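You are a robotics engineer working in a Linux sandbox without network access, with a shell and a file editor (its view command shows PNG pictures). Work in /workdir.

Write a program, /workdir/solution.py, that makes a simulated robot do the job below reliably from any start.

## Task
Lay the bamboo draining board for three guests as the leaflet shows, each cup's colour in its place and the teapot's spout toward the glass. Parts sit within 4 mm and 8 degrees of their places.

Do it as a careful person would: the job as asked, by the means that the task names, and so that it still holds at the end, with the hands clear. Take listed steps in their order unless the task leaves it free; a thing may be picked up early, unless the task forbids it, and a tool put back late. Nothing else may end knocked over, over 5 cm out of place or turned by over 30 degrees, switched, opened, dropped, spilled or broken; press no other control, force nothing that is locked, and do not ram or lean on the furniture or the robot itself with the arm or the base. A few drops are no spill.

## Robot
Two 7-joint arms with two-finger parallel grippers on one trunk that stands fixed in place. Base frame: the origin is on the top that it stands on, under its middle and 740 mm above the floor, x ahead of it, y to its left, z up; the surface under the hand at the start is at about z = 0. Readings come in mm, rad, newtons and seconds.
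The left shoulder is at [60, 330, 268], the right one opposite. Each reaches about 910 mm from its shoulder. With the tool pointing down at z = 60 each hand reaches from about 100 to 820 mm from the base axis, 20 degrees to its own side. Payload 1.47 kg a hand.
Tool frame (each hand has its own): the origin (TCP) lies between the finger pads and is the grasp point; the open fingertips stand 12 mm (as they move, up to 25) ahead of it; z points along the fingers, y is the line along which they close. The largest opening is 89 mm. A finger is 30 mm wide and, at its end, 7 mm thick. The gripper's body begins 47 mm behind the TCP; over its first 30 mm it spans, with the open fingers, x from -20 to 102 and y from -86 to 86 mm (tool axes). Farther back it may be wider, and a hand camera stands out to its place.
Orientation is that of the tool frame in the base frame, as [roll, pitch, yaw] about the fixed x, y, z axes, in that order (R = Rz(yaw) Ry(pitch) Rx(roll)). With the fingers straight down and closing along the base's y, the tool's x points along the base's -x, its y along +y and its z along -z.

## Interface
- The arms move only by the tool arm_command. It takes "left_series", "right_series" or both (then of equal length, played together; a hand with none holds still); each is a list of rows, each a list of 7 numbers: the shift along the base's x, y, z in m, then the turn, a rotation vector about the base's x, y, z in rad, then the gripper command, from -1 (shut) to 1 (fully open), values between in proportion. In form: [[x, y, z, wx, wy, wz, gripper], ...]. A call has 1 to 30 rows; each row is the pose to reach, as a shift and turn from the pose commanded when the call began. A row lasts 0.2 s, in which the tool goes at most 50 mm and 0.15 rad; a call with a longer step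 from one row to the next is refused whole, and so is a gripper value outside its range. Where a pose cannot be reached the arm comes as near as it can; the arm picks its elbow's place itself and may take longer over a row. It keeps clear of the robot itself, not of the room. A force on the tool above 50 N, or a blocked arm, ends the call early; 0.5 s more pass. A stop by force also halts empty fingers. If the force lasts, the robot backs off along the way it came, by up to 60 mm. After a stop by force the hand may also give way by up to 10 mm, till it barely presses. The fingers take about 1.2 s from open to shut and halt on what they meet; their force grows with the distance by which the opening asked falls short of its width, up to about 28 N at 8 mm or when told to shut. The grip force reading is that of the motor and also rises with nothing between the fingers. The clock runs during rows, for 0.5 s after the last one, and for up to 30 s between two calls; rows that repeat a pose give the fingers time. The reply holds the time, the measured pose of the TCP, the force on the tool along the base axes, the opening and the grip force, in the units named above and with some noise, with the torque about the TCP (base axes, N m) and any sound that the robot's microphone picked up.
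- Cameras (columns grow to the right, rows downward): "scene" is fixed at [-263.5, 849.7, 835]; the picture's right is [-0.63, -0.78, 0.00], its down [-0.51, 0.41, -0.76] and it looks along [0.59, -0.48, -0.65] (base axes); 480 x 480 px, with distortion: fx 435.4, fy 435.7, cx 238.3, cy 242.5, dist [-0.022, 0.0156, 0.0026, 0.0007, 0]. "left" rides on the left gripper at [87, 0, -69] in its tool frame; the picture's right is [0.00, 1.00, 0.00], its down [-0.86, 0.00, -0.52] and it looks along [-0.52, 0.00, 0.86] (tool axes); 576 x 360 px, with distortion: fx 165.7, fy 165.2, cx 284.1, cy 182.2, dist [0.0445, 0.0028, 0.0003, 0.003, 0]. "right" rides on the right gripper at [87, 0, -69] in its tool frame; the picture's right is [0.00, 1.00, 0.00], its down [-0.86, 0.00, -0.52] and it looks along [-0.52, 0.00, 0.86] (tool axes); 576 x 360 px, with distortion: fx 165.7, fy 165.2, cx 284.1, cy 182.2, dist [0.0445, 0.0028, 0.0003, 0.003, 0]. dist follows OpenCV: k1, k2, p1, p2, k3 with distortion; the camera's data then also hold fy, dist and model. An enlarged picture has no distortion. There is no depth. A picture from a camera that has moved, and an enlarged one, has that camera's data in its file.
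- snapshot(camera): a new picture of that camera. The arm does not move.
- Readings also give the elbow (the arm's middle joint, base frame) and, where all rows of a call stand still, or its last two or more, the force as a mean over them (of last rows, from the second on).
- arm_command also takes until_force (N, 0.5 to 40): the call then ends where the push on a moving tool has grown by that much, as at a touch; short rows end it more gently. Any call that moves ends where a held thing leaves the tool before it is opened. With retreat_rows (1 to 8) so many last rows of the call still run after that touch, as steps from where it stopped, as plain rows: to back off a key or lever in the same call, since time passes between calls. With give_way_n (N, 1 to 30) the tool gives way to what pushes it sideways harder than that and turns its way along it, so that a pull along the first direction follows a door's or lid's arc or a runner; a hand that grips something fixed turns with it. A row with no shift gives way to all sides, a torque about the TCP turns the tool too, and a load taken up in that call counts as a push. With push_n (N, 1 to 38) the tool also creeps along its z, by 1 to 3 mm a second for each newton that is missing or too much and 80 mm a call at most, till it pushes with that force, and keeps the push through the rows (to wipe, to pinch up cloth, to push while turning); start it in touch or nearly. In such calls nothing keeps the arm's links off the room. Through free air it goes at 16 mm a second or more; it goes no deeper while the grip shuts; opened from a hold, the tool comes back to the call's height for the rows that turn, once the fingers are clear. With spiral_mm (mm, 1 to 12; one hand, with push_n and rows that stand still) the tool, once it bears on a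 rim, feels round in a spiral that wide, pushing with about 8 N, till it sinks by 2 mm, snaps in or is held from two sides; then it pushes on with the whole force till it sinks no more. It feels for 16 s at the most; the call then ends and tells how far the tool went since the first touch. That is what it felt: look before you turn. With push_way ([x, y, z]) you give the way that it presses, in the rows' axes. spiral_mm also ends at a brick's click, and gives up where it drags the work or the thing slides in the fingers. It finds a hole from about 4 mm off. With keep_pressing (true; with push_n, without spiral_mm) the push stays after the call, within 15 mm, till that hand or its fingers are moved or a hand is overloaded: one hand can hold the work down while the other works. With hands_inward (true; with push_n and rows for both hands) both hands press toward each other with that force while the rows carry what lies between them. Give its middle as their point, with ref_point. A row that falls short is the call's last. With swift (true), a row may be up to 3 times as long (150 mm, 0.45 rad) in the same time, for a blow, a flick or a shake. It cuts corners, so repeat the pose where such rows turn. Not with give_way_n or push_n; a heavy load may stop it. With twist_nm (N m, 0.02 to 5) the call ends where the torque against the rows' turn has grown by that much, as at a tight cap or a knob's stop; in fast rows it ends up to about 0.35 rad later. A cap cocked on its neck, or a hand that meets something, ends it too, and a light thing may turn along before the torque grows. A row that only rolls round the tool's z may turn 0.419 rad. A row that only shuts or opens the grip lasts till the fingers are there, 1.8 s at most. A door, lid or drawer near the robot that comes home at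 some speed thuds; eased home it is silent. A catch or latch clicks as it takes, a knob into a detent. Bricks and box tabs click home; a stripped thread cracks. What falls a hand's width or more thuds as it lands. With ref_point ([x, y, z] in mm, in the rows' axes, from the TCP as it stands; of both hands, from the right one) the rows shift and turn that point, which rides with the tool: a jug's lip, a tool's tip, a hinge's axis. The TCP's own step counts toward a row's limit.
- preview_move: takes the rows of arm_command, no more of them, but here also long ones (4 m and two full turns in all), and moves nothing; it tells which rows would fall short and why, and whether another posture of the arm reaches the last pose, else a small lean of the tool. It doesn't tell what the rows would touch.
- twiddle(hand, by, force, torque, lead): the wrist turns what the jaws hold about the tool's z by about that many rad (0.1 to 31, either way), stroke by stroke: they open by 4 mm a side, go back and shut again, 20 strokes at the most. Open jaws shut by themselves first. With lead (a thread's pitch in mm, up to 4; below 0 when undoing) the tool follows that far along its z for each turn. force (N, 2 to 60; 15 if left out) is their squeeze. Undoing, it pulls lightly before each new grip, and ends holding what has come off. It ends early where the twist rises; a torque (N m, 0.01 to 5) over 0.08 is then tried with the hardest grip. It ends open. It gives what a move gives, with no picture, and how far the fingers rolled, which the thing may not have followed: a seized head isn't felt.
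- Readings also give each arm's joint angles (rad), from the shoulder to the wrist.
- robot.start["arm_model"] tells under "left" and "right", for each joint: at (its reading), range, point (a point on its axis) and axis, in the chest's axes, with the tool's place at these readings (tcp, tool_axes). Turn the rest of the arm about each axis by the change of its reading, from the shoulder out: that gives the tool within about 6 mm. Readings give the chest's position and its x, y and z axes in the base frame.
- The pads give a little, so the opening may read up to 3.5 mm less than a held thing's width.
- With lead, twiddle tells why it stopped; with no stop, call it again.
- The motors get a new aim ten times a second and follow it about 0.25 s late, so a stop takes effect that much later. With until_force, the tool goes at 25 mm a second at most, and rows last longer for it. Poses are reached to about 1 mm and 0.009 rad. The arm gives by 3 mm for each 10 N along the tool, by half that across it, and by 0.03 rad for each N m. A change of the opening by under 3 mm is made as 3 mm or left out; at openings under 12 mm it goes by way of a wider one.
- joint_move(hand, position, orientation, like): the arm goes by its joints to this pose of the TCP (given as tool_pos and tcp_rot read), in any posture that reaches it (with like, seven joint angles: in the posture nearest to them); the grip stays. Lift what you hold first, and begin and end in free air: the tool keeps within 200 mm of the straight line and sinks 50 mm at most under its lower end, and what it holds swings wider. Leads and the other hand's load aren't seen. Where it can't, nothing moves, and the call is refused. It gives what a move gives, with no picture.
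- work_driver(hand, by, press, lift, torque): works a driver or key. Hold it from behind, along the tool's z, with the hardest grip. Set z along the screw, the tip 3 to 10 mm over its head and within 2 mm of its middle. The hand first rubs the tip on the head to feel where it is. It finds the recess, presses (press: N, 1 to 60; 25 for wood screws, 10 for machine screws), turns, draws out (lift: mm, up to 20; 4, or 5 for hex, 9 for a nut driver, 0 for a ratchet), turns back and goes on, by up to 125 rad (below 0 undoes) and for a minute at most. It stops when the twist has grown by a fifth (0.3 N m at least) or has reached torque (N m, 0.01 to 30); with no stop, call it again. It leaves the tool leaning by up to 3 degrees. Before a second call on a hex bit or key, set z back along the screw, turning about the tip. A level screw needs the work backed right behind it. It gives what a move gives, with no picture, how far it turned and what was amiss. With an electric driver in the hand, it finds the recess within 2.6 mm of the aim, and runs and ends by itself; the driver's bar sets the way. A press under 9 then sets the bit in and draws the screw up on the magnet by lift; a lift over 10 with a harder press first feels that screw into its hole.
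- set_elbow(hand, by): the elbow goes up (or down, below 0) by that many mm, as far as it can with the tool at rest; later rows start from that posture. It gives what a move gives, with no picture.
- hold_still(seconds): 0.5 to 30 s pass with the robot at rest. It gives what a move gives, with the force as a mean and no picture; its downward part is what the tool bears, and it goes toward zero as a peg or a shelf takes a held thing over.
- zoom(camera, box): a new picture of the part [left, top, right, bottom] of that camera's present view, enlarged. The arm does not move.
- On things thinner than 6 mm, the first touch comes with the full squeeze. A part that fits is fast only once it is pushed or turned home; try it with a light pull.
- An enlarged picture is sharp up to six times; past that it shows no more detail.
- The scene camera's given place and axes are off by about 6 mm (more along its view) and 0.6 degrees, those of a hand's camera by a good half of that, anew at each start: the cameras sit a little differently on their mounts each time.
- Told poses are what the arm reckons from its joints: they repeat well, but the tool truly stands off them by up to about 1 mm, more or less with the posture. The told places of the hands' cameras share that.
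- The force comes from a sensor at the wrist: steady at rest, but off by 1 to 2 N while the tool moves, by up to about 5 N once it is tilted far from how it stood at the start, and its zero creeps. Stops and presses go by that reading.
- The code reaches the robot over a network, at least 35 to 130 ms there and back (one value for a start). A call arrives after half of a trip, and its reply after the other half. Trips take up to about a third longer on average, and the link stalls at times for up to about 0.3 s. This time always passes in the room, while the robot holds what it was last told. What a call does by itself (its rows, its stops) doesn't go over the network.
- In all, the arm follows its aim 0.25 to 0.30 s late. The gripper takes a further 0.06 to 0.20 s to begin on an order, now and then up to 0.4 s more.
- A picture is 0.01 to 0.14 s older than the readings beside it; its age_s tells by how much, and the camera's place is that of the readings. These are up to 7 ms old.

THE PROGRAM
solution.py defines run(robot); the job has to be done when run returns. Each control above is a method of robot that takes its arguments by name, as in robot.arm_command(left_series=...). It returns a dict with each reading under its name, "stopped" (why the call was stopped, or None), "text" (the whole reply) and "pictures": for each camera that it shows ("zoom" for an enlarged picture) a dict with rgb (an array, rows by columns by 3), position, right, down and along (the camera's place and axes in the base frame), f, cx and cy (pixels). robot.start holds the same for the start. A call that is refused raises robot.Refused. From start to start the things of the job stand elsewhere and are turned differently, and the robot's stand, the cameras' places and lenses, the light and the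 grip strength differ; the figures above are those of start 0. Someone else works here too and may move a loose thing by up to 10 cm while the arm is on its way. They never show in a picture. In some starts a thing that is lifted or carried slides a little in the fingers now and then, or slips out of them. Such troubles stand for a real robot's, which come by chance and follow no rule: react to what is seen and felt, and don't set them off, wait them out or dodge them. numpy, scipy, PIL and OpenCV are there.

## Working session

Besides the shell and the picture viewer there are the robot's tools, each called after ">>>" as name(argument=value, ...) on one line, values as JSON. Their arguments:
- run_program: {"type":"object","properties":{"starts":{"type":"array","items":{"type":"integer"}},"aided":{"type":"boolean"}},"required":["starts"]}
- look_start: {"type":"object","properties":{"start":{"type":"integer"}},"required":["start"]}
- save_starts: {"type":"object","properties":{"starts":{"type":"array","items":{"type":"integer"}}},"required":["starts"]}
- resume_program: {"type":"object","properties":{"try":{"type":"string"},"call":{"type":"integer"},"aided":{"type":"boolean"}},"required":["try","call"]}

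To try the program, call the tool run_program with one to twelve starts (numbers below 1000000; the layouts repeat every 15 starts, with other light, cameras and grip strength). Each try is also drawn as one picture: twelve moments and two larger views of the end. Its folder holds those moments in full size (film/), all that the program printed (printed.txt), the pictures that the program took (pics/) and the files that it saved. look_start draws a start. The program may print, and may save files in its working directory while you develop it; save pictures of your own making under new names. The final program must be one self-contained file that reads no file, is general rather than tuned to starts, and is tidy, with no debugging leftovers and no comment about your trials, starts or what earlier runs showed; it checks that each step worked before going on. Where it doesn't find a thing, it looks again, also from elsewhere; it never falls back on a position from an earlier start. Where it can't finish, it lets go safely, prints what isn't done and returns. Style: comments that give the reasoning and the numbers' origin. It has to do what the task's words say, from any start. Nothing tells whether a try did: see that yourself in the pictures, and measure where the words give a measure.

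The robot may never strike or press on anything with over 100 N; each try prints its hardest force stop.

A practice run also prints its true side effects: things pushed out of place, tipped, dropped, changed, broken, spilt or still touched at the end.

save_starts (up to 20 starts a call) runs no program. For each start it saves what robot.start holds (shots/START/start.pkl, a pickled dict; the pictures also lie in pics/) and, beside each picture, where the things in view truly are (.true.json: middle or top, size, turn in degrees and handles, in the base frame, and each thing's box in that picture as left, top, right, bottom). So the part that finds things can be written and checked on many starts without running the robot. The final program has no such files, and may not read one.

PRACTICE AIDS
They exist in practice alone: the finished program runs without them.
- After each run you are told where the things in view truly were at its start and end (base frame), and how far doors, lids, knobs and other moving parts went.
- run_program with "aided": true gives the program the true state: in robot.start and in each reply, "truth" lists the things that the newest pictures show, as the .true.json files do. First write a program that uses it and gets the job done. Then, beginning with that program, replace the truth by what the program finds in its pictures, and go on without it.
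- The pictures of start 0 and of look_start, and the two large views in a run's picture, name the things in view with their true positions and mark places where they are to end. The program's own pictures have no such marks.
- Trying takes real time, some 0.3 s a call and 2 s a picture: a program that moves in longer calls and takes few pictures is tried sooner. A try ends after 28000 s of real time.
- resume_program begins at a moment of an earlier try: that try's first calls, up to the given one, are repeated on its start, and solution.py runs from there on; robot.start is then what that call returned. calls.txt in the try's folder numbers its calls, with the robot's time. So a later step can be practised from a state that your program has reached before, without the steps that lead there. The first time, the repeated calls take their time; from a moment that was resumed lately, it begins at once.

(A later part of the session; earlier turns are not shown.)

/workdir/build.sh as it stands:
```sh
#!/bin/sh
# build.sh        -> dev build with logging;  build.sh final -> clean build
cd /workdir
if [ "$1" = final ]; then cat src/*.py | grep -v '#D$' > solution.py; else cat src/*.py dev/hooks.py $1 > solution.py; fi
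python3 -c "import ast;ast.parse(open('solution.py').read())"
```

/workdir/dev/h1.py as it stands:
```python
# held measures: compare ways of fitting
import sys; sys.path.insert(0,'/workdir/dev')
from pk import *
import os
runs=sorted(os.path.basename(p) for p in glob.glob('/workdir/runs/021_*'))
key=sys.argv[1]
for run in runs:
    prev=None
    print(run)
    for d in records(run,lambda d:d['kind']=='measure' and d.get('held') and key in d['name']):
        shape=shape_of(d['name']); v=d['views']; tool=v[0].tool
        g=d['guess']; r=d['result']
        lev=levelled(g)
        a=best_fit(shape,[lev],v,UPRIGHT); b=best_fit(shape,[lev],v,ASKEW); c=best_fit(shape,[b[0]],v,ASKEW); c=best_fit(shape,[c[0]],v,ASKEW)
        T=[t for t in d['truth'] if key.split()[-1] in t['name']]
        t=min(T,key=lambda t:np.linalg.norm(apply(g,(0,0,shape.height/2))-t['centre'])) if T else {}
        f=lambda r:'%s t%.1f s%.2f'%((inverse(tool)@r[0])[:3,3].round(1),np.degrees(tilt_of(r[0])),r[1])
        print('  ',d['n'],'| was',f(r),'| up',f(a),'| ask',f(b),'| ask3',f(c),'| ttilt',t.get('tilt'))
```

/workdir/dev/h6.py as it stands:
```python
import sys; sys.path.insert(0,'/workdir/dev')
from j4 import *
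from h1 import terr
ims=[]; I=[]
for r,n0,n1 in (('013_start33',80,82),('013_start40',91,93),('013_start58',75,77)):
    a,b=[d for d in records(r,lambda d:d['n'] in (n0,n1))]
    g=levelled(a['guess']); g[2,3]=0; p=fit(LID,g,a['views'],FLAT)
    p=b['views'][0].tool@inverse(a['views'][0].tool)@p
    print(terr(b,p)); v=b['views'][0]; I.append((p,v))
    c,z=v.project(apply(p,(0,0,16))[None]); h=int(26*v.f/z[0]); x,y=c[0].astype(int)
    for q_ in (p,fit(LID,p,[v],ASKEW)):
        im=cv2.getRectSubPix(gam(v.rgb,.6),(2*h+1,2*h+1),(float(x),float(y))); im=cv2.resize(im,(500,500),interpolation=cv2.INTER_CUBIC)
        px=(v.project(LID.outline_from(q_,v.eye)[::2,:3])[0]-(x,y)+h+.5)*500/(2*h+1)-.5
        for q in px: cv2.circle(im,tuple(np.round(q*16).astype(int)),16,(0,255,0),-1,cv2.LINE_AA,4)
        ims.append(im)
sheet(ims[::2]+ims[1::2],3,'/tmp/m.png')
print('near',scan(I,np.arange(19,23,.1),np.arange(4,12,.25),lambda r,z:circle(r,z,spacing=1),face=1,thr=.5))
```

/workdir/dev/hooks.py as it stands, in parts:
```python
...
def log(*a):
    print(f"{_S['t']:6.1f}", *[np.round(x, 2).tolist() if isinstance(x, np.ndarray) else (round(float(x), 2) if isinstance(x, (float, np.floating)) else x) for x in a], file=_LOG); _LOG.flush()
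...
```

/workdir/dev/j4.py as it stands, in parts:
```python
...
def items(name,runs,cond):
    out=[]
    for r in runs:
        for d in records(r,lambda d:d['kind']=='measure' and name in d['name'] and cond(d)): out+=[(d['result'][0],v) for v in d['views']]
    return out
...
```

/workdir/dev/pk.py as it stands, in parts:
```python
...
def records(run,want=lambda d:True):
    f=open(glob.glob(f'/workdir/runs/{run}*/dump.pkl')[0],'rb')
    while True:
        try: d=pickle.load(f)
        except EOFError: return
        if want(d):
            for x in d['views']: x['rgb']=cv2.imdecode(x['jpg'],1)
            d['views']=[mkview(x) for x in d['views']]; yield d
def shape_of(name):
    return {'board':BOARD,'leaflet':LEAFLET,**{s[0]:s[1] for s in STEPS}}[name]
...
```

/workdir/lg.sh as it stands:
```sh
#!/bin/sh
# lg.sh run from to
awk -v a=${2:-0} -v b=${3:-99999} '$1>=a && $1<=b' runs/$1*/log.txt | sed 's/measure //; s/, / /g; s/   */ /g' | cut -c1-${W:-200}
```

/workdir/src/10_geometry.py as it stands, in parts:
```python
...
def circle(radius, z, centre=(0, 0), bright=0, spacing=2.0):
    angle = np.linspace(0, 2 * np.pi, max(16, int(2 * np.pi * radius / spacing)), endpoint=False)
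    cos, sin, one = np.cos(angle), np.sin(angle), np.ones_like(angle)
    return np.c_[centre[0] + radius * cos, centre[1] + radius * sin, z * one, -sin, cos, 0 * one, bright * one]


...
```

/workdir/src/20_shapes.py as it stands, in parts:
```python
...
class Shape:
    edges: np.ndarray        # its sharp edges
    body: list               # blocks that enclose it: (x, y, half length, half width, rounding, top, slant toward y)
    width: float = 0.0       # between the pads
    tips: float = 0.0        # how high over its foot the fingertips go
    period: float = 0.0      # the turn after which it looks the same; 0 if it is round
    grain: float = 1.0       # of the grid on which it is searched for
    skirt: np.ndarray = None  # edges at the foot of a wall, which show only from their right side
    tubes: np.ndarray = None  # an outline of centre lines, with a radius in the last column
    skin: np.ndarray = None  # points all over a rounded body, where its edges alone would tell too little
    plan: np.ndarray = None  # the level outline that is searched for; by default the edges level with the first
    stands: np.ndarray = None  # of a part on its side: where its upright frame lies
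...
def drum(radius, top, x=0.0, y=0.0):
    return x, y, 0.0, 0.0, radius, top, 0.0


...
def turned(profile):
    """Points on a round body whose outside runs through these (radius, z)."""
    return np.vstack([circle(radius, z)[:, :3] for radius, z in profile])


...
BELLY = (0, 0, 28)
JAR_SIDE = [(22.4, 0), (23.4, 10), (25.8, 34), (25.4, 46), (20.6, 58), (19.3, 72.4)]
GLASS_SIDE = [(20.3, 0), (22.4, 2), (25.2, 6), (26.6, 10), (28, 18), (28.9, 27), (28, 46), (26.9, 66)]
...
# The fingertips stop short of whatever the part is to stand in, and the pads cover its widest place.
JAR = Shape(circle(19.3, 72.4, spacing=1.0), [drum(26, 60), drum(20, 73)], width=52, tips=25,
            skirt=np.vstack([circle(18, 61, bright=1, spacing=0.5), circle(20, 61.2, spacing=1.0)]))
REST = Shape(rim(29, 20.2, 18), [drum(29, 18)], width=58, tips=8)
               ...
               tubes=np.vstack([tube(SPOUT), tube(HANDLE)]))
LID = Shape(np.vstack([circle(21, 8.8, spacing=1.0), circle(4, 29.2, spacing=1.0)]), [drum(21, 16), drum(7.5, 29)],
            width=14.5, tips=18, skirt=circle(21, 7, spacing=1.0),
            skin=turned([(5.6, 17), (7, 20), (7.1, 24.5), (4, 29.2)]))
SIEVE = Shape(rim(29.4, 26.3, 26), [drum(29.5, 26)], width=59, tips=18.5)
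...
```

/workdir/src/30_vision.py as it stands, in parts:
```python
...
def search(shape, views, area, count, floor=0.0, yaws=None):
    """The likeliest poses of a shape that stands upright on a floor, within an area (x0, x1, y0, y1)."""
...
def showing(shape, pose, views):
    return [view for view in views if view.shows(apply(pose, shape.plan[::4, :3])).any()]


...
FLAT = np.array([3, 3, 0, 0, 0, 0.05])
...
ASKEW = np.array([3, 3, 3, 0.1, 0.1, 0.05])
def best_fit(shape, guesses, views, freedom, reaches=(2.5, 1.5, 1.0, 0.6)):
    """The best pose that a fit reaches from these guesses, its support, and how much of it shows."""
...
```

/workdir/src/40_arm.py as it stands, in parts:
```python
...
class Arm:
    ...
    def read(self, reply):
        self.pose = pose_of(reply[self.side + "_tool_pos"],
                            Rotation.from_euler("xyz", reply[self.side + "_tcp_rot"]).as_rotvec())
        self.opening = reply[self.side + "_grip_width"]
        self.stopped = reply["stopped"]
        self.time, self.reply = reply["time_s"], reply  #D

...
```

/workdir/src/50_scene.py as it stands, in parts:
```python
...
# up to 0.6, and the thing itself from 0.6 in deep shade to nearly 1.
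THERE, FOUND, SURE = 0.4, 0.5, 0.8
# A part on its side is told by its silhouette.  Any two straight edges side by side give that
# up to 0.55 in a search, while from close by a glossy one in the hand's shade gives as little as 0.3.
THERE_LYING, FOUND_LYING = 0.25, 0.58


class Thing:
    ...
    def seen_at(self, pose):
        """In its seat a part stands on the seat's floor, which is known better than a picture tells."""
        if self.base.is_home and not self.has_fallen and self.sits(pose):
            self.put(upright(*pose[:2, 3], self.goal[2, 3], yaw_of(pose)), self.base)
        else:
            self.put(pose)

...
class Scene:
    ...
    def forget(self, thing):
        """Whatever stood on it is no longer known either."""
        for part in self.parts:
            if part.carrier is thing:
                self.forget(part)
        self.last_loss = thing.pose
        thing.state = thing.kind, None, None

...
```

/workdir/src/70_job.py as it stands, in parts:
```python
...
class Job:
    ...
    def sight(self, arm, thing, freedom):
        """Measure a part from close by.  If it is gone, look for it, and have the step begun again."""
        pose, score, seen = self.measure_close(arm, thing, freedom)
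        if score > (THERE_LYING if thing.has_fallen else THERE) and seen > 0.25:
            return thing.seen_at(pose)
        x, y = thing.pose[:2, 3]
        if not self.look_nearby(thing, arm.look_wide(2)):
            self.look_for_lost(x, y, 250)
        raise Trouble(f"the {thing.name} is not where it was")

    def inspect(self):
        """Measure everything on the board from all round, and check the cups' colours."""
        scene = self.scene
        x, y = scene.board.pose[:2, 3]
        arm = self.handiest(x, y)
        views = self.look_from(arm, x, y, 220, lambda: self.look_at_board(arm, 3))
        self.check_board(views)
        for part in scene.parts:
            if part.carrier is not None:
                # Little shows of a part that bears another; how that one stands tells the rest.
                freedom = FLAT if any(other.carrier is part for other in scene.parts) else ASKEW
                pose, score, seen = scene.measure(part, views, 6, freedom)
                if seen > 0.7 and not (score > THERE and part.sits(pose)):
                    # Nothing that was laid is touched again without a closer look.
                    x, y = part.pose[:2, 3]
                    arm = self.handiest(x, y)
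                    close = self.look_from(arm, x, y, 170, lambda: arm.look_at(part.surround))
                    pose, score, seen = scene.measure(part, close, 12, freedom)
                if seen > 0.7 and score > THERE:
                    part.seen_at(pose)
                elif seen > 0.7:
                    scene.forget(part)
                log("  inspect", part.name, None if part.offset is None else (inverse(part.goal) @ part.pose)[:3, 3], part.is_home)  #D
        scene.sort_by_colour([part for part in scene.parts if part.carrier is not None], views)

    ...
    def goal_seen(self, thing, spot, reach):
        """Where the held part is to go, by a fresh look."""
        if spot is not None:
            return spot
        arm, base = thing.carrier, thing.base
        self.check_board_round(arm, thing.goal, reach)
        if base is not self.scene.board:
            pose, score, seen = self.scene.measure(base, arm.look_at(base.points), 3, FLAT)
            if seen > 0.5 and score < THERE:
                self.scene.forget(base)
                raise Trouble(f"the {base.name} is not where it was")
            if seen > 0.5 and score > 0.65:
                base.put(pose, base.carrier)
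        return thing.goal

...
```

```bash
cd /workdir; cat > dev/s5.py <<'EOF'
import re,glob,collections,numpy as np,sys
S=collections.defaultdict(list)
base={'teapot':'pot rest','sieve':'glass','lid':'teapot'}
for f in sorted(sum([glob.glob(f'/workdir/runs/{a}*/log.txt') for a in sys.argv[1:]],[])):
    L=open(f).read().splitlines(); name=None
    for i,l in enumerate(L):
        m=re.match(r'\s*[\d.]+ (.*) plan ([\d.]+) (\w+) \[(.*?)\] (.*)',l)
        if m: name=m[1]; phase='pick'; continue
        if 'gripped' in l: phase='held'
        if ' left ' in l and 'home' in l: phase='done'
        m=re.search(r'measure (\d+) (.*) moved (\[.*?\]).*sup ([\d.-]+) seen ([\d.]+)(?: err (\[.*?\]))?',l)
        if not m: continue
        nxt=L[i+1] if i+1<len(L) else ''
        if 'inspect' in nxt: S['inspect',m[2].split()[-1]].append((float(m[4]),float(m[5]),f[19:26],m[1])) if float(m[5])>.7 else 0
        elif m[2]=='board':
            if float(m[5])>.25: S['board',''].append((float(m[4]),float(m[5]),f[19:26],m[1]))
        elif name and phase=='held' and m[2]==base.get(name,name.split()[0]+" cups' coaster" if name.endswith('cup') else '') and float(m[5])>.5:
            S['base',m[2].split()[-1]].append((float(m[4]),float(m[5]),f[19:26],m[1]))
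for key in sorted(S):
    v=sorted(S[key]); print(key,len(v),'median %.2f'%v[len(v)//2][0],v[:4])
EOF
python3 dev/s5.py 017 020 021 022
```

```text
('base', 'coaster') 234 median 0.85 [(0.52, 0.59, 'tart150', '182'), (0.53, 0.52, 'tart75/', '202'), (0.56, 0.59, 'tart75/', '187'), (0.59, 0.6, 'tart120', '184')]
('base', 'glass') 32 median 0.73 [(0.58, 0.62, 'tart108', '74'), (0.6, 0.64, 'tart85/', '70'), (0.64, 0.66, 'tart79/', '66'), (0.66, 0.6, 'tart155', '66')]
('base', 'rest') 2 median 0.89 [(0.87, 0.75, 'tart162', '52'), (0.89, 0.76, 'tart87/', '52')]
('base', 'teapot') 35 median 0.65 [(0.56, 0.85, 'tart150', '82'), (0.58, 0.85, 'tart129', '85'), (0.58, 0.93, 'tart161', '152'), (0.6, 0.51, 'tart114', '101')]
('board', '') 878 median 0.95 [(0.8, 0.36, 'tart85/', '133'), (0.82, 0.36, 'tart85/', '136'), (0.86, 0.31, 'tart85/', '42'), (0.86, 0.33, 'tart120', '104')]
('inspect', 'coaster') 115 median 0.81 [(0.43, 1.06, 'tart156', '222'), (0.45, 1.12, 'tart150', '225'), (0.46, 1.01, 'tart156', '260'), (0.61, 2.74, 'tart156', '223')]
('inspect', 'cup') 207 median 0.95 [(0.51, 7.75, 'tart155', '227'), (0.66, 8.87, 'tart155', '224'), (0.79, 7.7, 'tart79/', '228'), (0.79, 8.71, 'tart80/', '237')]
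('inspect', 'glass') 42 median 0.71 [(0.59, 1.62, 'tart155', '216'), (0.63, 1.56, 'tart154', '116'), (0.63, 1.6, 'tart130', '242'), (0.64, 1.45, 'tart77/', '217')]
('inspect', 'jar') 43 median 0.69 [(0.56, 3.08, 'tart129', '101'), (0.59, 4.03, 'tart151', '220'), (0.59, 4.9, 'tart156', '214'), (0.59, 4.91, 'tart156', '252')]
('inspect', 'lid') 40 median 0.49 [(0.4, 7.99, 'tart134', '231'), (0.41, 3.0, 'tart161', '292'), (0.41, 7.97, 'tart129', '106'), (0.41, 8.08, 'tart150', '224')]
('inspect', 'rest') 3 median 0.83 [(0.78, 7.88, 'tart86/', '43'), (0.83, 7.92, 'tart134', '57'), (0.84, 7.67, 'tart80/', '49')]
('inspect', 'sieve') 40 median 0.94 [(0.91, 3.47, 'tart154', '118'), (0.91, 3.53, 'tart154', '230'), (0.91, 3.68, 'tart88/', '217'), (0.92, 3.91, 'tart79/', '218')]
('inspect', 'teapot') 40 median 0.51 [(0.45, 3.09, 'tart155', '217'), (0.46, 3.05, 'tart80/', '230'), (0.46, 3.12, 'tart162', '233'), (0.47, 3.27, 'tart114', '233')]
```

```bash
cd /workdir; cat > dev/h5.py <<'EOF'
import sys,re; sys.path.insert(0,'/workdir/dev')
from pk import *
import os
runs=sorted(os.path.basename(p) for p in glob.glob('/workdir/runs/017_*')+glob.glob('/workdir/runs/02[12]_*'))
D=[]
for run in runs:
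    L=open(f'/workdir/runs/{run}/log.txt').read().splitlines(); j=b=None
    for l in L:
        m=re.search(r'measure (\d+) (leaf jar|board) moved .* err (\[.*?\]) ttilt (\d+)',l)
        if m and m[2]=='board': b=np.array(eval(m[3]))
        elif m: j=int(m[1]); tt=int(m[4])
        if '  over ' in l: break
    for d in records(run,lambda d:d['n']==j):
        T=[t for t in d['truth'] if 'jar' in t['name']]
        if tt<=1: D.append((run,d,T[0],b))
        break
print(len(D))
def variant(r,z,sp,top=19.3): return Shape(circle(top,72.4,spacing=1.0),JAR.body,width=52,tips=25,skirt=np.vstack([JAR.skirt,circle(r,z,spacing=sp)]))
for label,shape in [('old',JAR)]+[(str(a),variant(*a)) for a in [(22.4,0,1),(22.4,0,.5),(22.8,0,1),(22.8,0,.5),(23.2,0,1),(22.4,0,1,19.5),(22.8,0,1,19.5)]]:
    H=[]
    for run,d,t,b in D:
        v=d['views']; r=best_fit(shape,[d['guess']],v,d['freedom'])
        e=r[0][:3,3]+(0,0,36.5)-t['centre']-b
        H.append([*(v[0].tool[:3,:3].T@e),r[1]])
    H=np.array(H); n=np.hypot(H[:,0],H[:,1]); print(label,'mean',H.mean(0).round(2).tolist(),'sd',H.std(0).round(2),'worst',np.sort(n)[::-1][:5].round(1),'min sup',H[:,3].min().round(2))
EOF
python3 dev/h5.py
```

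```text
23
old mean [1.53, 0.28, -1.1, 0.68] sd [0.68 0.6  0.48 0.06] worst [3.2 2.9 2.9 2.5 2.3] min sup 0.52
(22.4, 0, 1) mean [1.0, 0.29, -0.9, 0.63] sd [0.63 0.4  0.35 0.06] worst [2.4 2.3 2.  1.7 1.6] min sup 0.46
(22.4, 0, 0.5) mean [0.68, 0.24, -0.83, 0.6] sd [0.5  0.42 0.32 0.06] worst [1.8 1.4 1.4 1.3 1.3] min sup 0.46
(22.8, 0, 1) mean [0.72, 0.3, -0.88, 0.62] sd [0.75 0.43 0.56 0.07] worst [2.8 2.4 1.8 1.6 1.4] min sup 0.45
(22.8, 0, 0.5) mean [0.26, 0.24, -0.87, 0.6] sd [0.56 0.4  0.93 0.07] worst [1.5 1.4 1.2 1.2 1.1] min sup 0.45
(23.2, 0, 1) mean [0.38, 0.33, -0.9, 0.61] sd [0.95 0.48 1.07 0.06] worst [2.9 2.6 1.7 1.6 1.5] min sup 0.43
(22.4, 0, 1, 19.5) mean [1.36, 0.4, -0.8, 0.59] sd [1.01 0.58 0.46 0.06] worst [3.8 3.3 3.3 2.9 2.2] min sup 0.44
(22.8, 0, 1, 19.5) mean [0.97, 0.33, -0.72, 0.57] sd [1.29 0.6  0.51 0.06] worst [3.9 3.5 3.3 2.5 2.3] min sup 0.41
```

```bash
cd /workdir; python3 - <<'EOF'
s=open('dev/h5.py').read()
s=s.replace("[(22.4,0,1),(22.4,0,.5),(22.8,0,1),(22.8,0,.5),(23.2,0,1),(22.4,0,1,19.5),(22.8,0,1,19.5)]","[(22.6,0,.5),(22.6,0,.7),(22.4,0,1,19.2),(22.4,0,1,19.1),(22.4,0,.5,19.2),(22.6,0,.7,19.2),(22.4,0,100,19.2),(22.4,0,100,19.1)]")
s+='''
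for run in runs[-8:]:
    for d in records(run,lambda d:d['kind']=='find'):
        t=[t for t in d['truth'] if 'jar' in t['name']]
        p=d['known'].get('leaf jar')
        if p is not None:
            vs=showing(JAR,p,d['views'])
            print(run,[round(best_fit(s,[p],vs,FLAT)[1],2) for s in (JAR,variant(22.6,0,1),variant(22.6,0,.5))])
        break
'''
open('dev/h6.py','w').write(s)
EOF
python3 dev/h6.py
```

```text
23
old mean [1.53, 0.28, -1.1, 0.68] sd [0.68 0.6  0.48 0.06] worst [3.2 2.9 2.9 2.5 2.3] min sup 0.52
(22.6, 0, 0.5) mean [0.5, 0.23, -0.87, 0.61] sd [0.52 0.41 0.67 0.07] worst [1.5 1.4 1.4 1.2 1.2] min sup 0.45
(22.6, 0, 0.7) mean [0.67, 0.27, -0.9, 0.61] sd [0.59 0.38 0.64 0.06] worst [2.1 1.9 1.5 1.3 1.3] min sup 0.45
(22.4, 0, 1, 19.2) mean [0.82, 0.25, -0.97, 0.64] sd [0.53 0.4  0.32 0.06] worst [2.  1.8 1.6 1.5 1.3] min sup 0.48
(22.4, 0, 1, 19.1) mean [0.65, 0.21, -1.06, 0.65] sd [0.47 0.41 0.33 0.06] worst [1.9 1.5 1.3 1.2 1. ] min sup 0.49
(22.4, 0, 0.5, 19.2) mean [0.62, 0.22, -0.94, 0.62] sd [0.45 0.42 0.33 0.06] worst [1.7 1.4 1.2 1.2 1.1] min sup 0.47
(22.6, 0, 0.7, 19.2) mean [0.58, 0.23, -0.93, 0.63] sd [0.51 0.38 0.35 0.06] worst [1.8 1.5 1.4 1.3 1. ] min sup 0.47
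(22.4, 0, 100, 19.2) mean [1.11, 0.23, -1.07, 0.68] sd [0.6  0.44 0.42 0.06] worst [2.7 2.2 2.1 1.8 1.6] min sup 0.52
(22.4, 0, 100, 19.1) mean [0.81, 0.22, -1.11, 0.68] sd [0.54 0.43 0.37 0.06] worst [2.3 1.8 1.6 1.3 1.2] min sup 0.52
022_start150 [np.float64(0.7), np.float64(0.66), np.float64(0.63)]
022_start151 [np.float64(0.76), np.float64(0.7), np.float64(0.66)]
022_start153 [np.float64(0.75), np.float64(0.68), np.float64(0.64)]
022_start154 [np.float64(0.84), np.float64(0.83), np.float64(0.82)]
022_start155 [np.float64(0.76), np.float64(0.75), np.float64(0.74)]
022_start156 [np.float64(0.68), np.float64(0.66), np.float64(0.65)]
022_start161 [np.float64(0.84), np.float64(0.79), np.float64(0.75)]
022_start162 [np.float64(0.85), np.float64(0.77), np.float64(0.72)]
```

```bash
cd /workdir; python3 - <<'EOF'
s=open('dev/h5.py').read()
s=s[:s.index('def variant')]+'''
def variant(top,zt,r1,z1,r2,z2,rf,sp): return Shape(circle(top,zt,spacing=1.0),JAR.body,width=52,tips=25,skirt=np.vstack([circle(r1,z1,bright=1,spacing=.5),circle(r2,z2,spacing=1.0),circle(rf,0,spacing=sp)]))
B=[19.1,72.4,18,61,20,61.2,22.4,1]
V=[B]+[[*B[:k],B[k]+s,*B[k+1:]] for k,st in enumerate([.15,.5,.2,.3,.2,.3,.2]) for s in (-st,st)]
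for a in V:
    shape=variant(*a); H=[]
    for run,d,t,b in D:
        v=d['views']; r=best_fit(shape,[d['guess']],v,d['freedom'])
        e=r[0][:3,3]+(0,0,36.5)-t['centre']-b
        H.append([*(v[0].tool[:3,:3].T@e),r[1]])
    H=np.array(H); n=np.hypot(H[:,0],H[:,1]); print(np.round(a,2).tolist(),'mean',H.mean(0).round(3).tolist(),'sd',H.std(0).round(2),'worst',np.sort(n)[::-1][:4].round(1))
'''
open('dev/h6.py','w').write(s)
EOF
python3 dev/h6.py
```

```text
23
[19.1, 72.4, 18.0, 61.0, 20.0, 61.2, 22.4, 1.0] mean [0.654, 0.21, -1.06, 0.648] sd [0.47 0.41 0.33 0.06] worst [1.9 1.5 1.3 1.2]
[18.95, 72.4, 18.0, 61.0, 20.0, 61.2, 22.4, 1.0] mean [0.48, 0.155, -1.199, 0.65] sd [0.44 0.41 0.34 0.06] worst [1.7 1.4 1.  0.9]
[19.25, 72.4, 18.0, 61.0, 20.0, 61.2, 22.4, 1.0] mean [0.897, 0.277, -0.929, 0.633] sd [0.57 0.39 0.32 0.06] worst [2.1 2.1 1.7 1.6]
[19.1, 71.9, 18.0, 61.0, 20.0, 61.2, 22.4, 1.0] mean [1.769, 0.196, -1.973, 0.567] sd [1.41 0.81 0.69 0.06] worst [5.5 5.1 4.9 3.3]
[19.1, 72.9, 18.0, 61.0, 20.0, 61.2, 22.4, 1.0] mean [-0.815, 0.154, -0.114, 0.605] sd [0.53 0.62 0.3  0.06] worst [2.  1.9 1.6 1.5]
[19.1, 72.4, 17.8, 61.0, 20.0, 61.2, 22.4, 1.0] mean [1.295, 0.304, -1.192, 0.63] sd [0.57 0.42 0.3  0.06] worst [2.5 2.5 2.4 1.9]
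[19.1, 72.4, 18.2, 61.0, 20.0, 61.2, 22.4, 1.0] mean [0.304, 0.156, -0.951, 0.637] sd [0.42 0.47 0.32 0.06] worst [1.5 1.4 1.1 0.9]
[19.1, 72.4, 18.0, 60.7, 20.0, 61.2, 22.4, 1.0] mean [0.128, 0.166, -0.87, 0.635] sd [0.4  0.51 0.27 0.06] worst [1.3 1.2 1.1 1. ]
[19.1, 72.4, 18.0, 61.3, 20.0, 61.2, 22.4, 1.0] mean [1.371, 0.263, -1.243, 0.617] sd [0.69 0.41 0.39 0.07] worst [2.9 2.7 2.6 2.4]
[19.1, 72.4, 18.0, 61.0, 19.8, 61.2, 22.4, 1.0] mean [0.738, 0.204, -1.078, 0.64] sd [0.5  0.4  0.32 0.06] worst [2.1 1.6 1.3 1.2]
[19.1, 72.4, 18.0, 61.0, 20.2, 61.2, 22.4, 1.0] mean [0.561, 0.223, -1.016, 0.649] sd [0.45 0.43 0.31 0.06] worst [1.7 1.5 1.1 1.1]
[19.1, 72.4, 18.0, 61.0, 20.0, 60.9, 22.4, 1.0] mean [0.524, 0.23, -0.988, 0.649] sd [0.45 0.42 0.29 0.06] worst [1.8 1.5 1.1 1. ]
[19.1, 72.4, 18.0, 61.0, 20.0, 61.5, 22.4, 1.0] mean [0.69, 0.205, -1.062, 0.634] sd [0.49 0.4  0.31 0.06] worst [2.  1.6 1.3 1.2]
[19.1, 72.4, 18.0, 61.0, 20.0, 61.2, 22.2, 1.0] mean [0.772, 0.205, -1.082, 0.646] sd [0.44 0.43 0.32 0.06] worst [1.9 1.6 1.4 1.3]
[19.1, 72.4, 18.0, 61.0, 20.0, 61.2, 22.6, 1.0] mean [0.553, 0.209, -1.044, 0.648] sd [0.5  0.38 0.34 0.06] worst [1.9 1.4 1.3 1.1]
```

```bash
cd /workdir; python3 - <<'EOF'
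import sys; sys.path.insert(0,'dev'); from ed import sub
sub('20_shapes.py', [('''JAR = Shape(circle(19.3, 72.4, spacing=1.0), [drum(26, 60), drum(20, 73)], width=52, tips=25,
            skirt=np.vstack([circle(18, 61, bright=1, spacing=0.5), circle(20, 61.2, spacing=1.0)]))''',
'''JAR = Shape(circle(19.1, 72.5, spacing=1.0), [drum(26, 60), drum(20, 73)], width=52, tips=25,
            skirt=np.vstack([circle(18, 61, bright=1, spacing=0.5), circle(20.1, 61, spacing=1.0), circle(22.4, 0, spacing=1.0)]))'''),
('(20.6, 58), (19.3, 72.4)]','(20.6, 58), (19.1, 72.5)]')])
sub('50_scene.py', [('''THERE, FOUND, SURE = 0.4, 0.5, 0.8
# A part on its side is told by its silhouette.  Any two straight edges side by side give that
# up to 0.55 in a search, while from close by a glossy one in the hand's shade gives as little as 0.3.
THERE_LYING, FOUND_LYING = 0.25, 0.58
''','''THERE, FOUND, SURE = 0.4, 0.5, 0.8
# From close by, bare wood gives under 0.1, and a dark part in the hand's shade as little as 0.3.
GONE = 0.22
# A part on its side is told by its silhouette, and any two straight edges side by side give that up to 0.55.
FOUND_LYING = 0.58
''')])
sub('70_job.py', [('''        if score > (THERE_LYING if thing.has_fallen else THERE) and seen > 0.25:''','''        if score > GONE and seen > 0.25:'''),
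('''                if seen > 0.7 and score > THERE:
                    part.seen_at(pose)
                elif seen > 0.7:
                    scene.forget(part)''','''                if seen > 0.7 and score > GONE:
                    part.seen_at(pose)
                elif seen > 0.7:
                    scene.forget(part)'''),
('''            if seen > 0.5 and score < THERE:
                self.scene.forget(base)''','''            if seen > 0.5 and score < GONE:
                self.scene.forget(base)''')])
EOF
cat > dev/h7.py <<'EOF'
import sys,re,collections; sys.path.insert(0,'/workdir/dev')
from pk import *
import os
runs=sorted(os.path.basename(p) for a in sys.argv[1:] for p in glob.glob(f'/workdir/runs/{a}_*'))
H=collections.defaultdict(list)
for run in runs:
    L=open(f'/workdir/runs/{run}/log.txt').read().splitlines(); want={}; name=None
    for l in L:
        m=re.match(r'\s*[\d.]+ (.*) plan ([\d.]+) (\w+) \[(.*?)\] (.*)',l)
        if m: name=m[1]; first=m[5]=='None'
        m=re.search(r'measure (\d+) (.*) moved .* err (\[.*?\]) ttilt (\d+)',l)
        if m and m[2]=='board': b=np.array(eval(m[3]))
        elif m and m[2]==name: j=int(m[1]); tt=int(m[4])
        if '  over ' in l and first:
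            first=False
            if tt<=1: want[j]=b
    for d in records(run,lambda d:d['n'] in want):
        sh=shape_of(d['name']); v=d['views']; r=best_fit(sh,[d['guess']],v,d['freedom'])
        c=r[0][:3,3]+(0,0,sh.height/2)
        T=[t for t in d['truth'] if d['name'].split()[-1] in t['name']]
        t=min(T,key=lambda t:np.linalg.norm(c-t['centre']))
        e=c-t['centre']-want[d['n']]
        kind=' '.join(d['name'].split()[-2:]) if d['name'].endswith('cup') else d['name'].split()[-1]
        H[kind].append([*(v[0].tool[:3,:3].T@e),r[1]])
for k,h in H.items():
    h=np.array(h); n=np.hypot(h[:,0],h[:,1]); print(k,len(h),'mean',h.mean(0).round(2).tolist(),'sd',h.std(0).round(2),'worst',np.sort(n)[::-1][:4].round(1))
EOF
python3 dev/h7.py 017 021 022
```

```text
jar 23 mean [0.3, 0.22, -0.82, 0.65] sd [0.43 0.44 0.29 0.06] worst [1.5 1.4 1.  0.9]
rest 24 mean [0.14, 0.2, -1.21, 0.7] sd [0.46 0.38 0.31 0.06] worst [1.1 1.  1.  0.9]
glass 22 mean [-0.57, -0.04, -0.68, 0.9] sd [0.49 0.44 0.38 0.03] worst [1.6 1.6 1.5 1.2]
teapot 26 mean [0.35, 0.32, -0.7, 0.68] sd [0.93 0.34 0.44 0.04] worst [2.2 1.7 1.5 1.4]
sieve 24 mean [-0.28, 0.13, -0.97, 0.78] sd [0.39 0.31 0.34 0.08] worst [1.4 1.2 0.9 0.8]
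lid 23 mean [-0.9, 0.26, -0.34, 0.75] sd [0.38 0.36 0.4  0.05] worst [1.6 1.5 1.4 1.4]
coaster 75 mean [0.17, 0.21, -0.57, 0.75] sd [0.65 0.42 0.48 0.06] worst [3.  1.7 1.6 1.5]
aroma cup 69 mean [-0.21, 0.14, -0.53, 0.83] sd [0.54 0.76 0.68 0.08] worst [3.2 3.2 1.7 1.5]
tasting cup 70 mean [-0.03, 0.12, -0.54, 0.86] sd [0.58 0.61 0.73 0.07] worst [2.3 2.3 1.9 1.6]
```

```bash
cd /workdir; cat > dev/h8.py <<'EOF'
import sys,re,collections; sys.path.insert(0,'/workdir/dev')
from pk import *
import os
runs=sorted(os.path.basename(p) for a in ('017','021','022') for p in glob.glob(f'/workdir/runs/{a}_*'))
D=[];I=[]
for run in runs:
    L=open(f'/workdir/runs/{run}/log.txt').read().splitlines(); want={}; name=None; insp=set()
    for i,l in enumerate(L):
        m=re.match(r'\s*[\d.]+ (.*) plan ([\d.]+) (\w+) \[(.*?)\] (.*)',l)
        if m: name=m[1]; first=m[5]=='None'
        m=re.search(r'measure (\d+) (.*) moved .* err (\[.*?\]) ttilt (\d+)',l)
        if m and m[2]=='board': b=np.array(eval(m[3]))
        elif m and m[2]==name: j=int(m[1]); tt=int(m[4])
        if m and m[2]=='lid' and 'inspect' in L[i+1]: insp.add(int(m[1]))
        if '  over ' in l and first:
            first=False
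            if tt<=1 and name=='lid': want[j]=b
    for d in records(run,lambda d:d['n'] in want or d['n'] in insp):
        if d['n'] in want: D.append((d,[t for t in d['truth'] if 'lid' in t['name']][0],want[d['n']]))
        elif len(I)<8: I.append(d)
def variant(r,z,rt,zt,rs,zs,k): return Shape(np.vstack([circle(r,z,spacing=1.0),circle(rt,zt,spacing=1.0)]),LID.body,width=14.5,tips=18,skirt=circle(rs,zs,spacing=1.0),skin=turned([(5.6+k,17),(7+k,20),(7.1+k,24.5),(rt,zt)]))
B=[21,8.8,4,29.2,21,7,0]
V=[B]+[[*B[:k],B[k]+s,*B[k+1:]] for k,st in enumerate([.2,.4,.2,.4,.2,.4,.2]) for s in (-st,st)]
for a in V:
    shape=variant(*a); H=[]
    for d,t,b in D:
        v=d['views']; r=best_fit(shape,[d['guess']],v,d['freedom'])
        e=r[0][:3,3]+(0,0,14.5)-t['centre']-b
        H.append([*(v[0].tool[:3,:3].T@e),r[1]])
    H=np.array(H); print(np.round(a,2).tolist(),'mean',H.mean(0).round(3).tolist(),'sd',H.std(0).round(2),'insp',np.mean([best_fit(shape,[d['guess']],d['views'],ASKEW)[1] for d in I]).round(3))
EOF
python3 dev/h8.py
```

```text
[21.0, 8.8, 4.0, 29.2, 21.0, 7.0, 0.0] mean [-0.902, 0.263, -0.337, 0.754] sd [0.38 0.36 0.4  0.05] insp 0.509
[20.8, 8.8, 4.0, 29.2, 21.0, 7.0, 0.0] mean [-0.693, 0.263, -0.946, 0.762] sd [0.4  0.36 0.44 0.05] insp 0.512
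[21.2, 8.8, 4.0, 29.2, 21.0, 7.0, 0.0] mean [-0.808, 0.211, -0.371, 0.634] sd [0.42 0.36 0.46 0.06] insp 0.486
[21.0, 8.4, 4.0, 29.2, 21.0, 7.0, 0.0] mean [-0.873, 0.259, -0.866, 0.639] sd [0.41 0.36 0.36 0.05] insp 0.504
[21.0, 9.2, 4.0, 29.2, 21.0, 7.0, 0.0] mean [-0.818, 0.257, -0.393, 0.765] sd [0.39 0.35 0.4  0.05] insp 0.503
[21.0, 8.8, 3.8, 29.2, 21.0, 7.0, 0.0] mean [-0.912, 0.262, -1.061, 0.731] sd [0.39 0.36 0.53 0.05] insp 0.508
[21.0, 8.8, 4.2, 29.2, 21.0, 7.0, 0.0] mean [-0.985, 0.271, 0.267, 0.736] sd [0.53 0.37 0.56 0.07] insp 0.508
[21.0, 8.8, 4.0, 28.8, 21.0, 7.0, 0.0] mean [-0.42, 0.256, -0.798, 0.748] sd [0.38 0.36 0.4  0.05] insp 0.514
[21.0, 8.8, 4.0, 29.6, 21.0, 7.0, 0.0] mean [-1.369, 0.276, -0.106, 0.732] sd [0.41 0.36 0.57 0.06] insp 0.5
[21.0, 8.8, 4.0, 29.2, 20.8, 7.0, 0.0] mean [-0.271, 0.234, -0.874, 0.648] sd [0.42 0.36 0.42 0.06] insp 0.516
[21.0, 8.8, 4.0, 29.2, 21.2, 7.0, 0.0] mean [-1.289, 0.264, -0.345, 0.76] sd [0.4  0.36 0.4  0.05] insp 0.491
[21.0, 8.8, 4.0, 29.2, 21.0, 6.6, 0.0] mean [-1.267, 0.263, -0.348, 0.756] sd [0.41 0.36 0.47 0.05] insp 0.497
[21.0, 8.8, 4.0, 29.2, 21.0, 7.4, 0.0] mean [-0.356, 0.241, -0.834, 0.655] sd [0.41 0.36 0.34 0.06] insp 0.515
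[21.0, 8.8, 4.0, 29.2, 21.0, 7.0, -0.2] mean [-0.92, 0.266, -0.385, 0.731] sd [0.4  0.36 0.55 0.05] insp 0.504
[21.0, 8.8, 4.0, 29.2, 21.0, 7.0, 0.2] mean [-0.908, 0.265, -0.356, 0.758] sd [0.39 0.36 0.44 0.05] insp 0.508
```

```bash
cd /workdir; python3 - <<'EOF'
import re,glob,collections,numpy as np
S=collections.defaultdict(list)
for f in sorted(glob.glob('/workdir/runs/01[5-9]*/log.txt')+glob.glob('/workdir/runs/02*/log.txt')):
    for l in open(f):
        m=re.match(r'\s*[\d.]+ (.*) plan ([\d.]+) (\w+) \[(.*?)\] (.*)',l)
        if m: name=m[1]; lean=float(m[4].split(',')[-1]); kind=' '.join(name.split()[-2:]) if name.endswith('cup') else name.split()[-1]
        m=re.search(r'gripped ([\d.]+)',l)
        if m: S[kind].append((float(m[1]),lean,f[14:26]))
for k,v in S.items():
    v=sorted(v); print(k,len(v),'median',v[len(v)//2][0],v[:5],v[-3:])
EOF
sed -n 1,12p runs/022_start161/calls.txt | cut -c1-200
```

```text
jar 52 median 49.6 [(31.5, 0.0, '019_start104'), (32.1, 0.0, '019_start99/'), (32.3, 0.17, '018_start89/'), (48.3, 0.0, '016_start61/'), (48.3, 0.0, '020_start114')] [(50.9, 0.0, '021_start120'), (50.9, 0.0, '022_start150'), (51.7, 0.0, '019_start115')]
rest 38 median 57.9 [(56.9, 0.0, '017_start86/'), (57.2, 0.0, '017_start77/'), (57.2, 0.0, '022_start151'), (57.3, 0.0, '021_start122'), (57.4, 0.0, '022_start161')] [(58.1, 0.0, '017_start87/'), (58.1, 0.17, '020_start114'), (58.1, 0.35, '016_start66/')]
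glass 42 median 57.3 [(55.9, -0.79, '017_start86/'), (55.9, 0.0, '017_start86/'), (55.9, 0.35, '017_start79/'), (56.0, 0.0, '022_start151'), (56.0, 0.35, '022_start154')] [(58.1, 0.0, '021_start127'), (58.1, 0.17, '016_start66/'), (58.1, 0.52, '021_start134')]
teapot 43 median 58.0 [(57.2, 0.0, '017_start80/'), (57.2, 0.0, '022_start155'), (57.6, 0.0, '017_start80/'), (57.9, 0.0, '020_start112'), (57.9, 0.0, '020_start113')] [(58.1, 0.0, '021_start134'), (58.1, 0.0, '021_start134'), (58.1, 0.17, '017_start87/')]
sieve 39 median 58.3 [(56.8, 0.0, '017_start87/'), (56.8, 0.0, '019_start115'), (57.2, 0.0, '017_start80/'), (57.2, 0.0, '022_start155'), (57.2, 0.0, '022_start162')] [(58.9, 0.0, '021_start122'), (58.9, 0.0, '022_start154'), (58.9, 0.35, '016_start66/')]
lid 42 median 14.0 [(13.5, 0.0, '017_start79/'), (13.5, 0.0, '020_start114'), (13.5, 0.0, '021_start134'), (13.6, 0.0, '017_start88/'), (13.6, 0.0, '019_start99/')] [(14.1, 0.0, '022_start150'), (14.1, 0.0, '022_start151'), (14.1, 0.0, '022_start156')]
coaster 131 median 52.0 [(51.8, -0.17, '020_start113'), (51.8, 0.0, '020_start113'), (51.8, 0.0, '020_start113'), (51.9, -0.52, '019_start115'), (51.9, 0.0, '016_start66/')] [(52.2, 0.0, '021_start133'), (52.2, 0.0, '021_start133'), (52.2, 0.52, '021_start133')]
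aroma cup 124 median 32.1 [(31.2, 0.0, '019_start115'), (31.2, 0.0, '019_start115'), (31.2, 0.17, '017_start77/'), (31.5, -0.79, '019_start104'), (31.5, 0.35, '022_start156')] [(32.5, 0.17, '017_start75/'), (32.6, 0.17, '021_start133'), (49.2, 0.0, '019_start98/')]
tasting cup 117 median 48.3 [(32.3, 0.0, '019_start115'), (46.7, 0.0, '021_start134'), (46.8, 0.0, '019_start104'), (46.8, 0.0, '020_start119'), (47.1, 0.0, '022_start151')] [(48.9, 0.0, '021_start134'), (50.3, 0.0, '018_start100'), (50.4, 0.0, '019_start115')]
1 1.0 s arm_command
2 1.8 s arm_command
3 5.3 s joint_move
4 5.4 s zoom
5 5.5 s zoom
6 5.6 s zoom
7 5.7 s zoom
8 9.5 s joint_move
9 9.6 s zoom
10 9.7 s zoom
11 9.8 s zoom
12 9.9 s zoom
```

```bash
cd /workdir; python3 - <<'EOF'
import sys; sys.path.insert(0,'dev'); from ed import sub
sub('20_shapes.py', [('[drum(26, 60), drum(20, 73)], width=52, tips=25,','[drum(26, 60), drum(20, 73)], width=50, tips=25,'),
('circle(4, 29.2, spacing=1.0)','circle(4, 28.9, spacing=1.0)'),('(7.1, 24.5), (4, 29.2)]','(7.1, 24.5), (4, 28.9)]'),
('    width: float = 0.0       # between the pads','    width: float = 0.0       # between the pads, as the gripper reads it')])
EOF
grep -n "THERE_LYING" src/*; ./build.sh; python3 -m pyflakes solution.py 2>&1 | head; W=200 ./lg.sh 022_start161 357 560 | grep -E "find|cand" | cut -c1-400
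```

```text
python3.13: No module named pyflakes
 376.8 candidates 
 376.8 find 23 [('leaf jar' [512.0 -102.0 0.0]) ('pot rest' [385.0 526.0 0.0]) ('glass' [397.0 -181.0 0.0]) ('teapot' None) ('sieve' None) ('lid' [466.0 359.0 0.0]) ("green cups' coaster" [348.0 421.0
 419.1 candidates [(np.float64(0.99) False [375.0 -316.0 -0.0])]
 419.1 find 24 [('teapot' None) ('sieve' [375.0 -316.0 -0.0])]
 441.2 candidates []
 441.2 find 25 [('teapot' None)]
 463.7 candidates []
 463.7 find 26 [('teapot' None)]
 491.4 candidates []
 491.4 find 27 [('teapot' None)]
 514.3 candidates [(np.float64(0.74) False [419.0 698.0 0.0])]
 514.3 find 28 [('teapot' [419.0 698.0 0.0])]
 528.8 candidates []
 528.8 find 32 [('leaf jar' None)]
```

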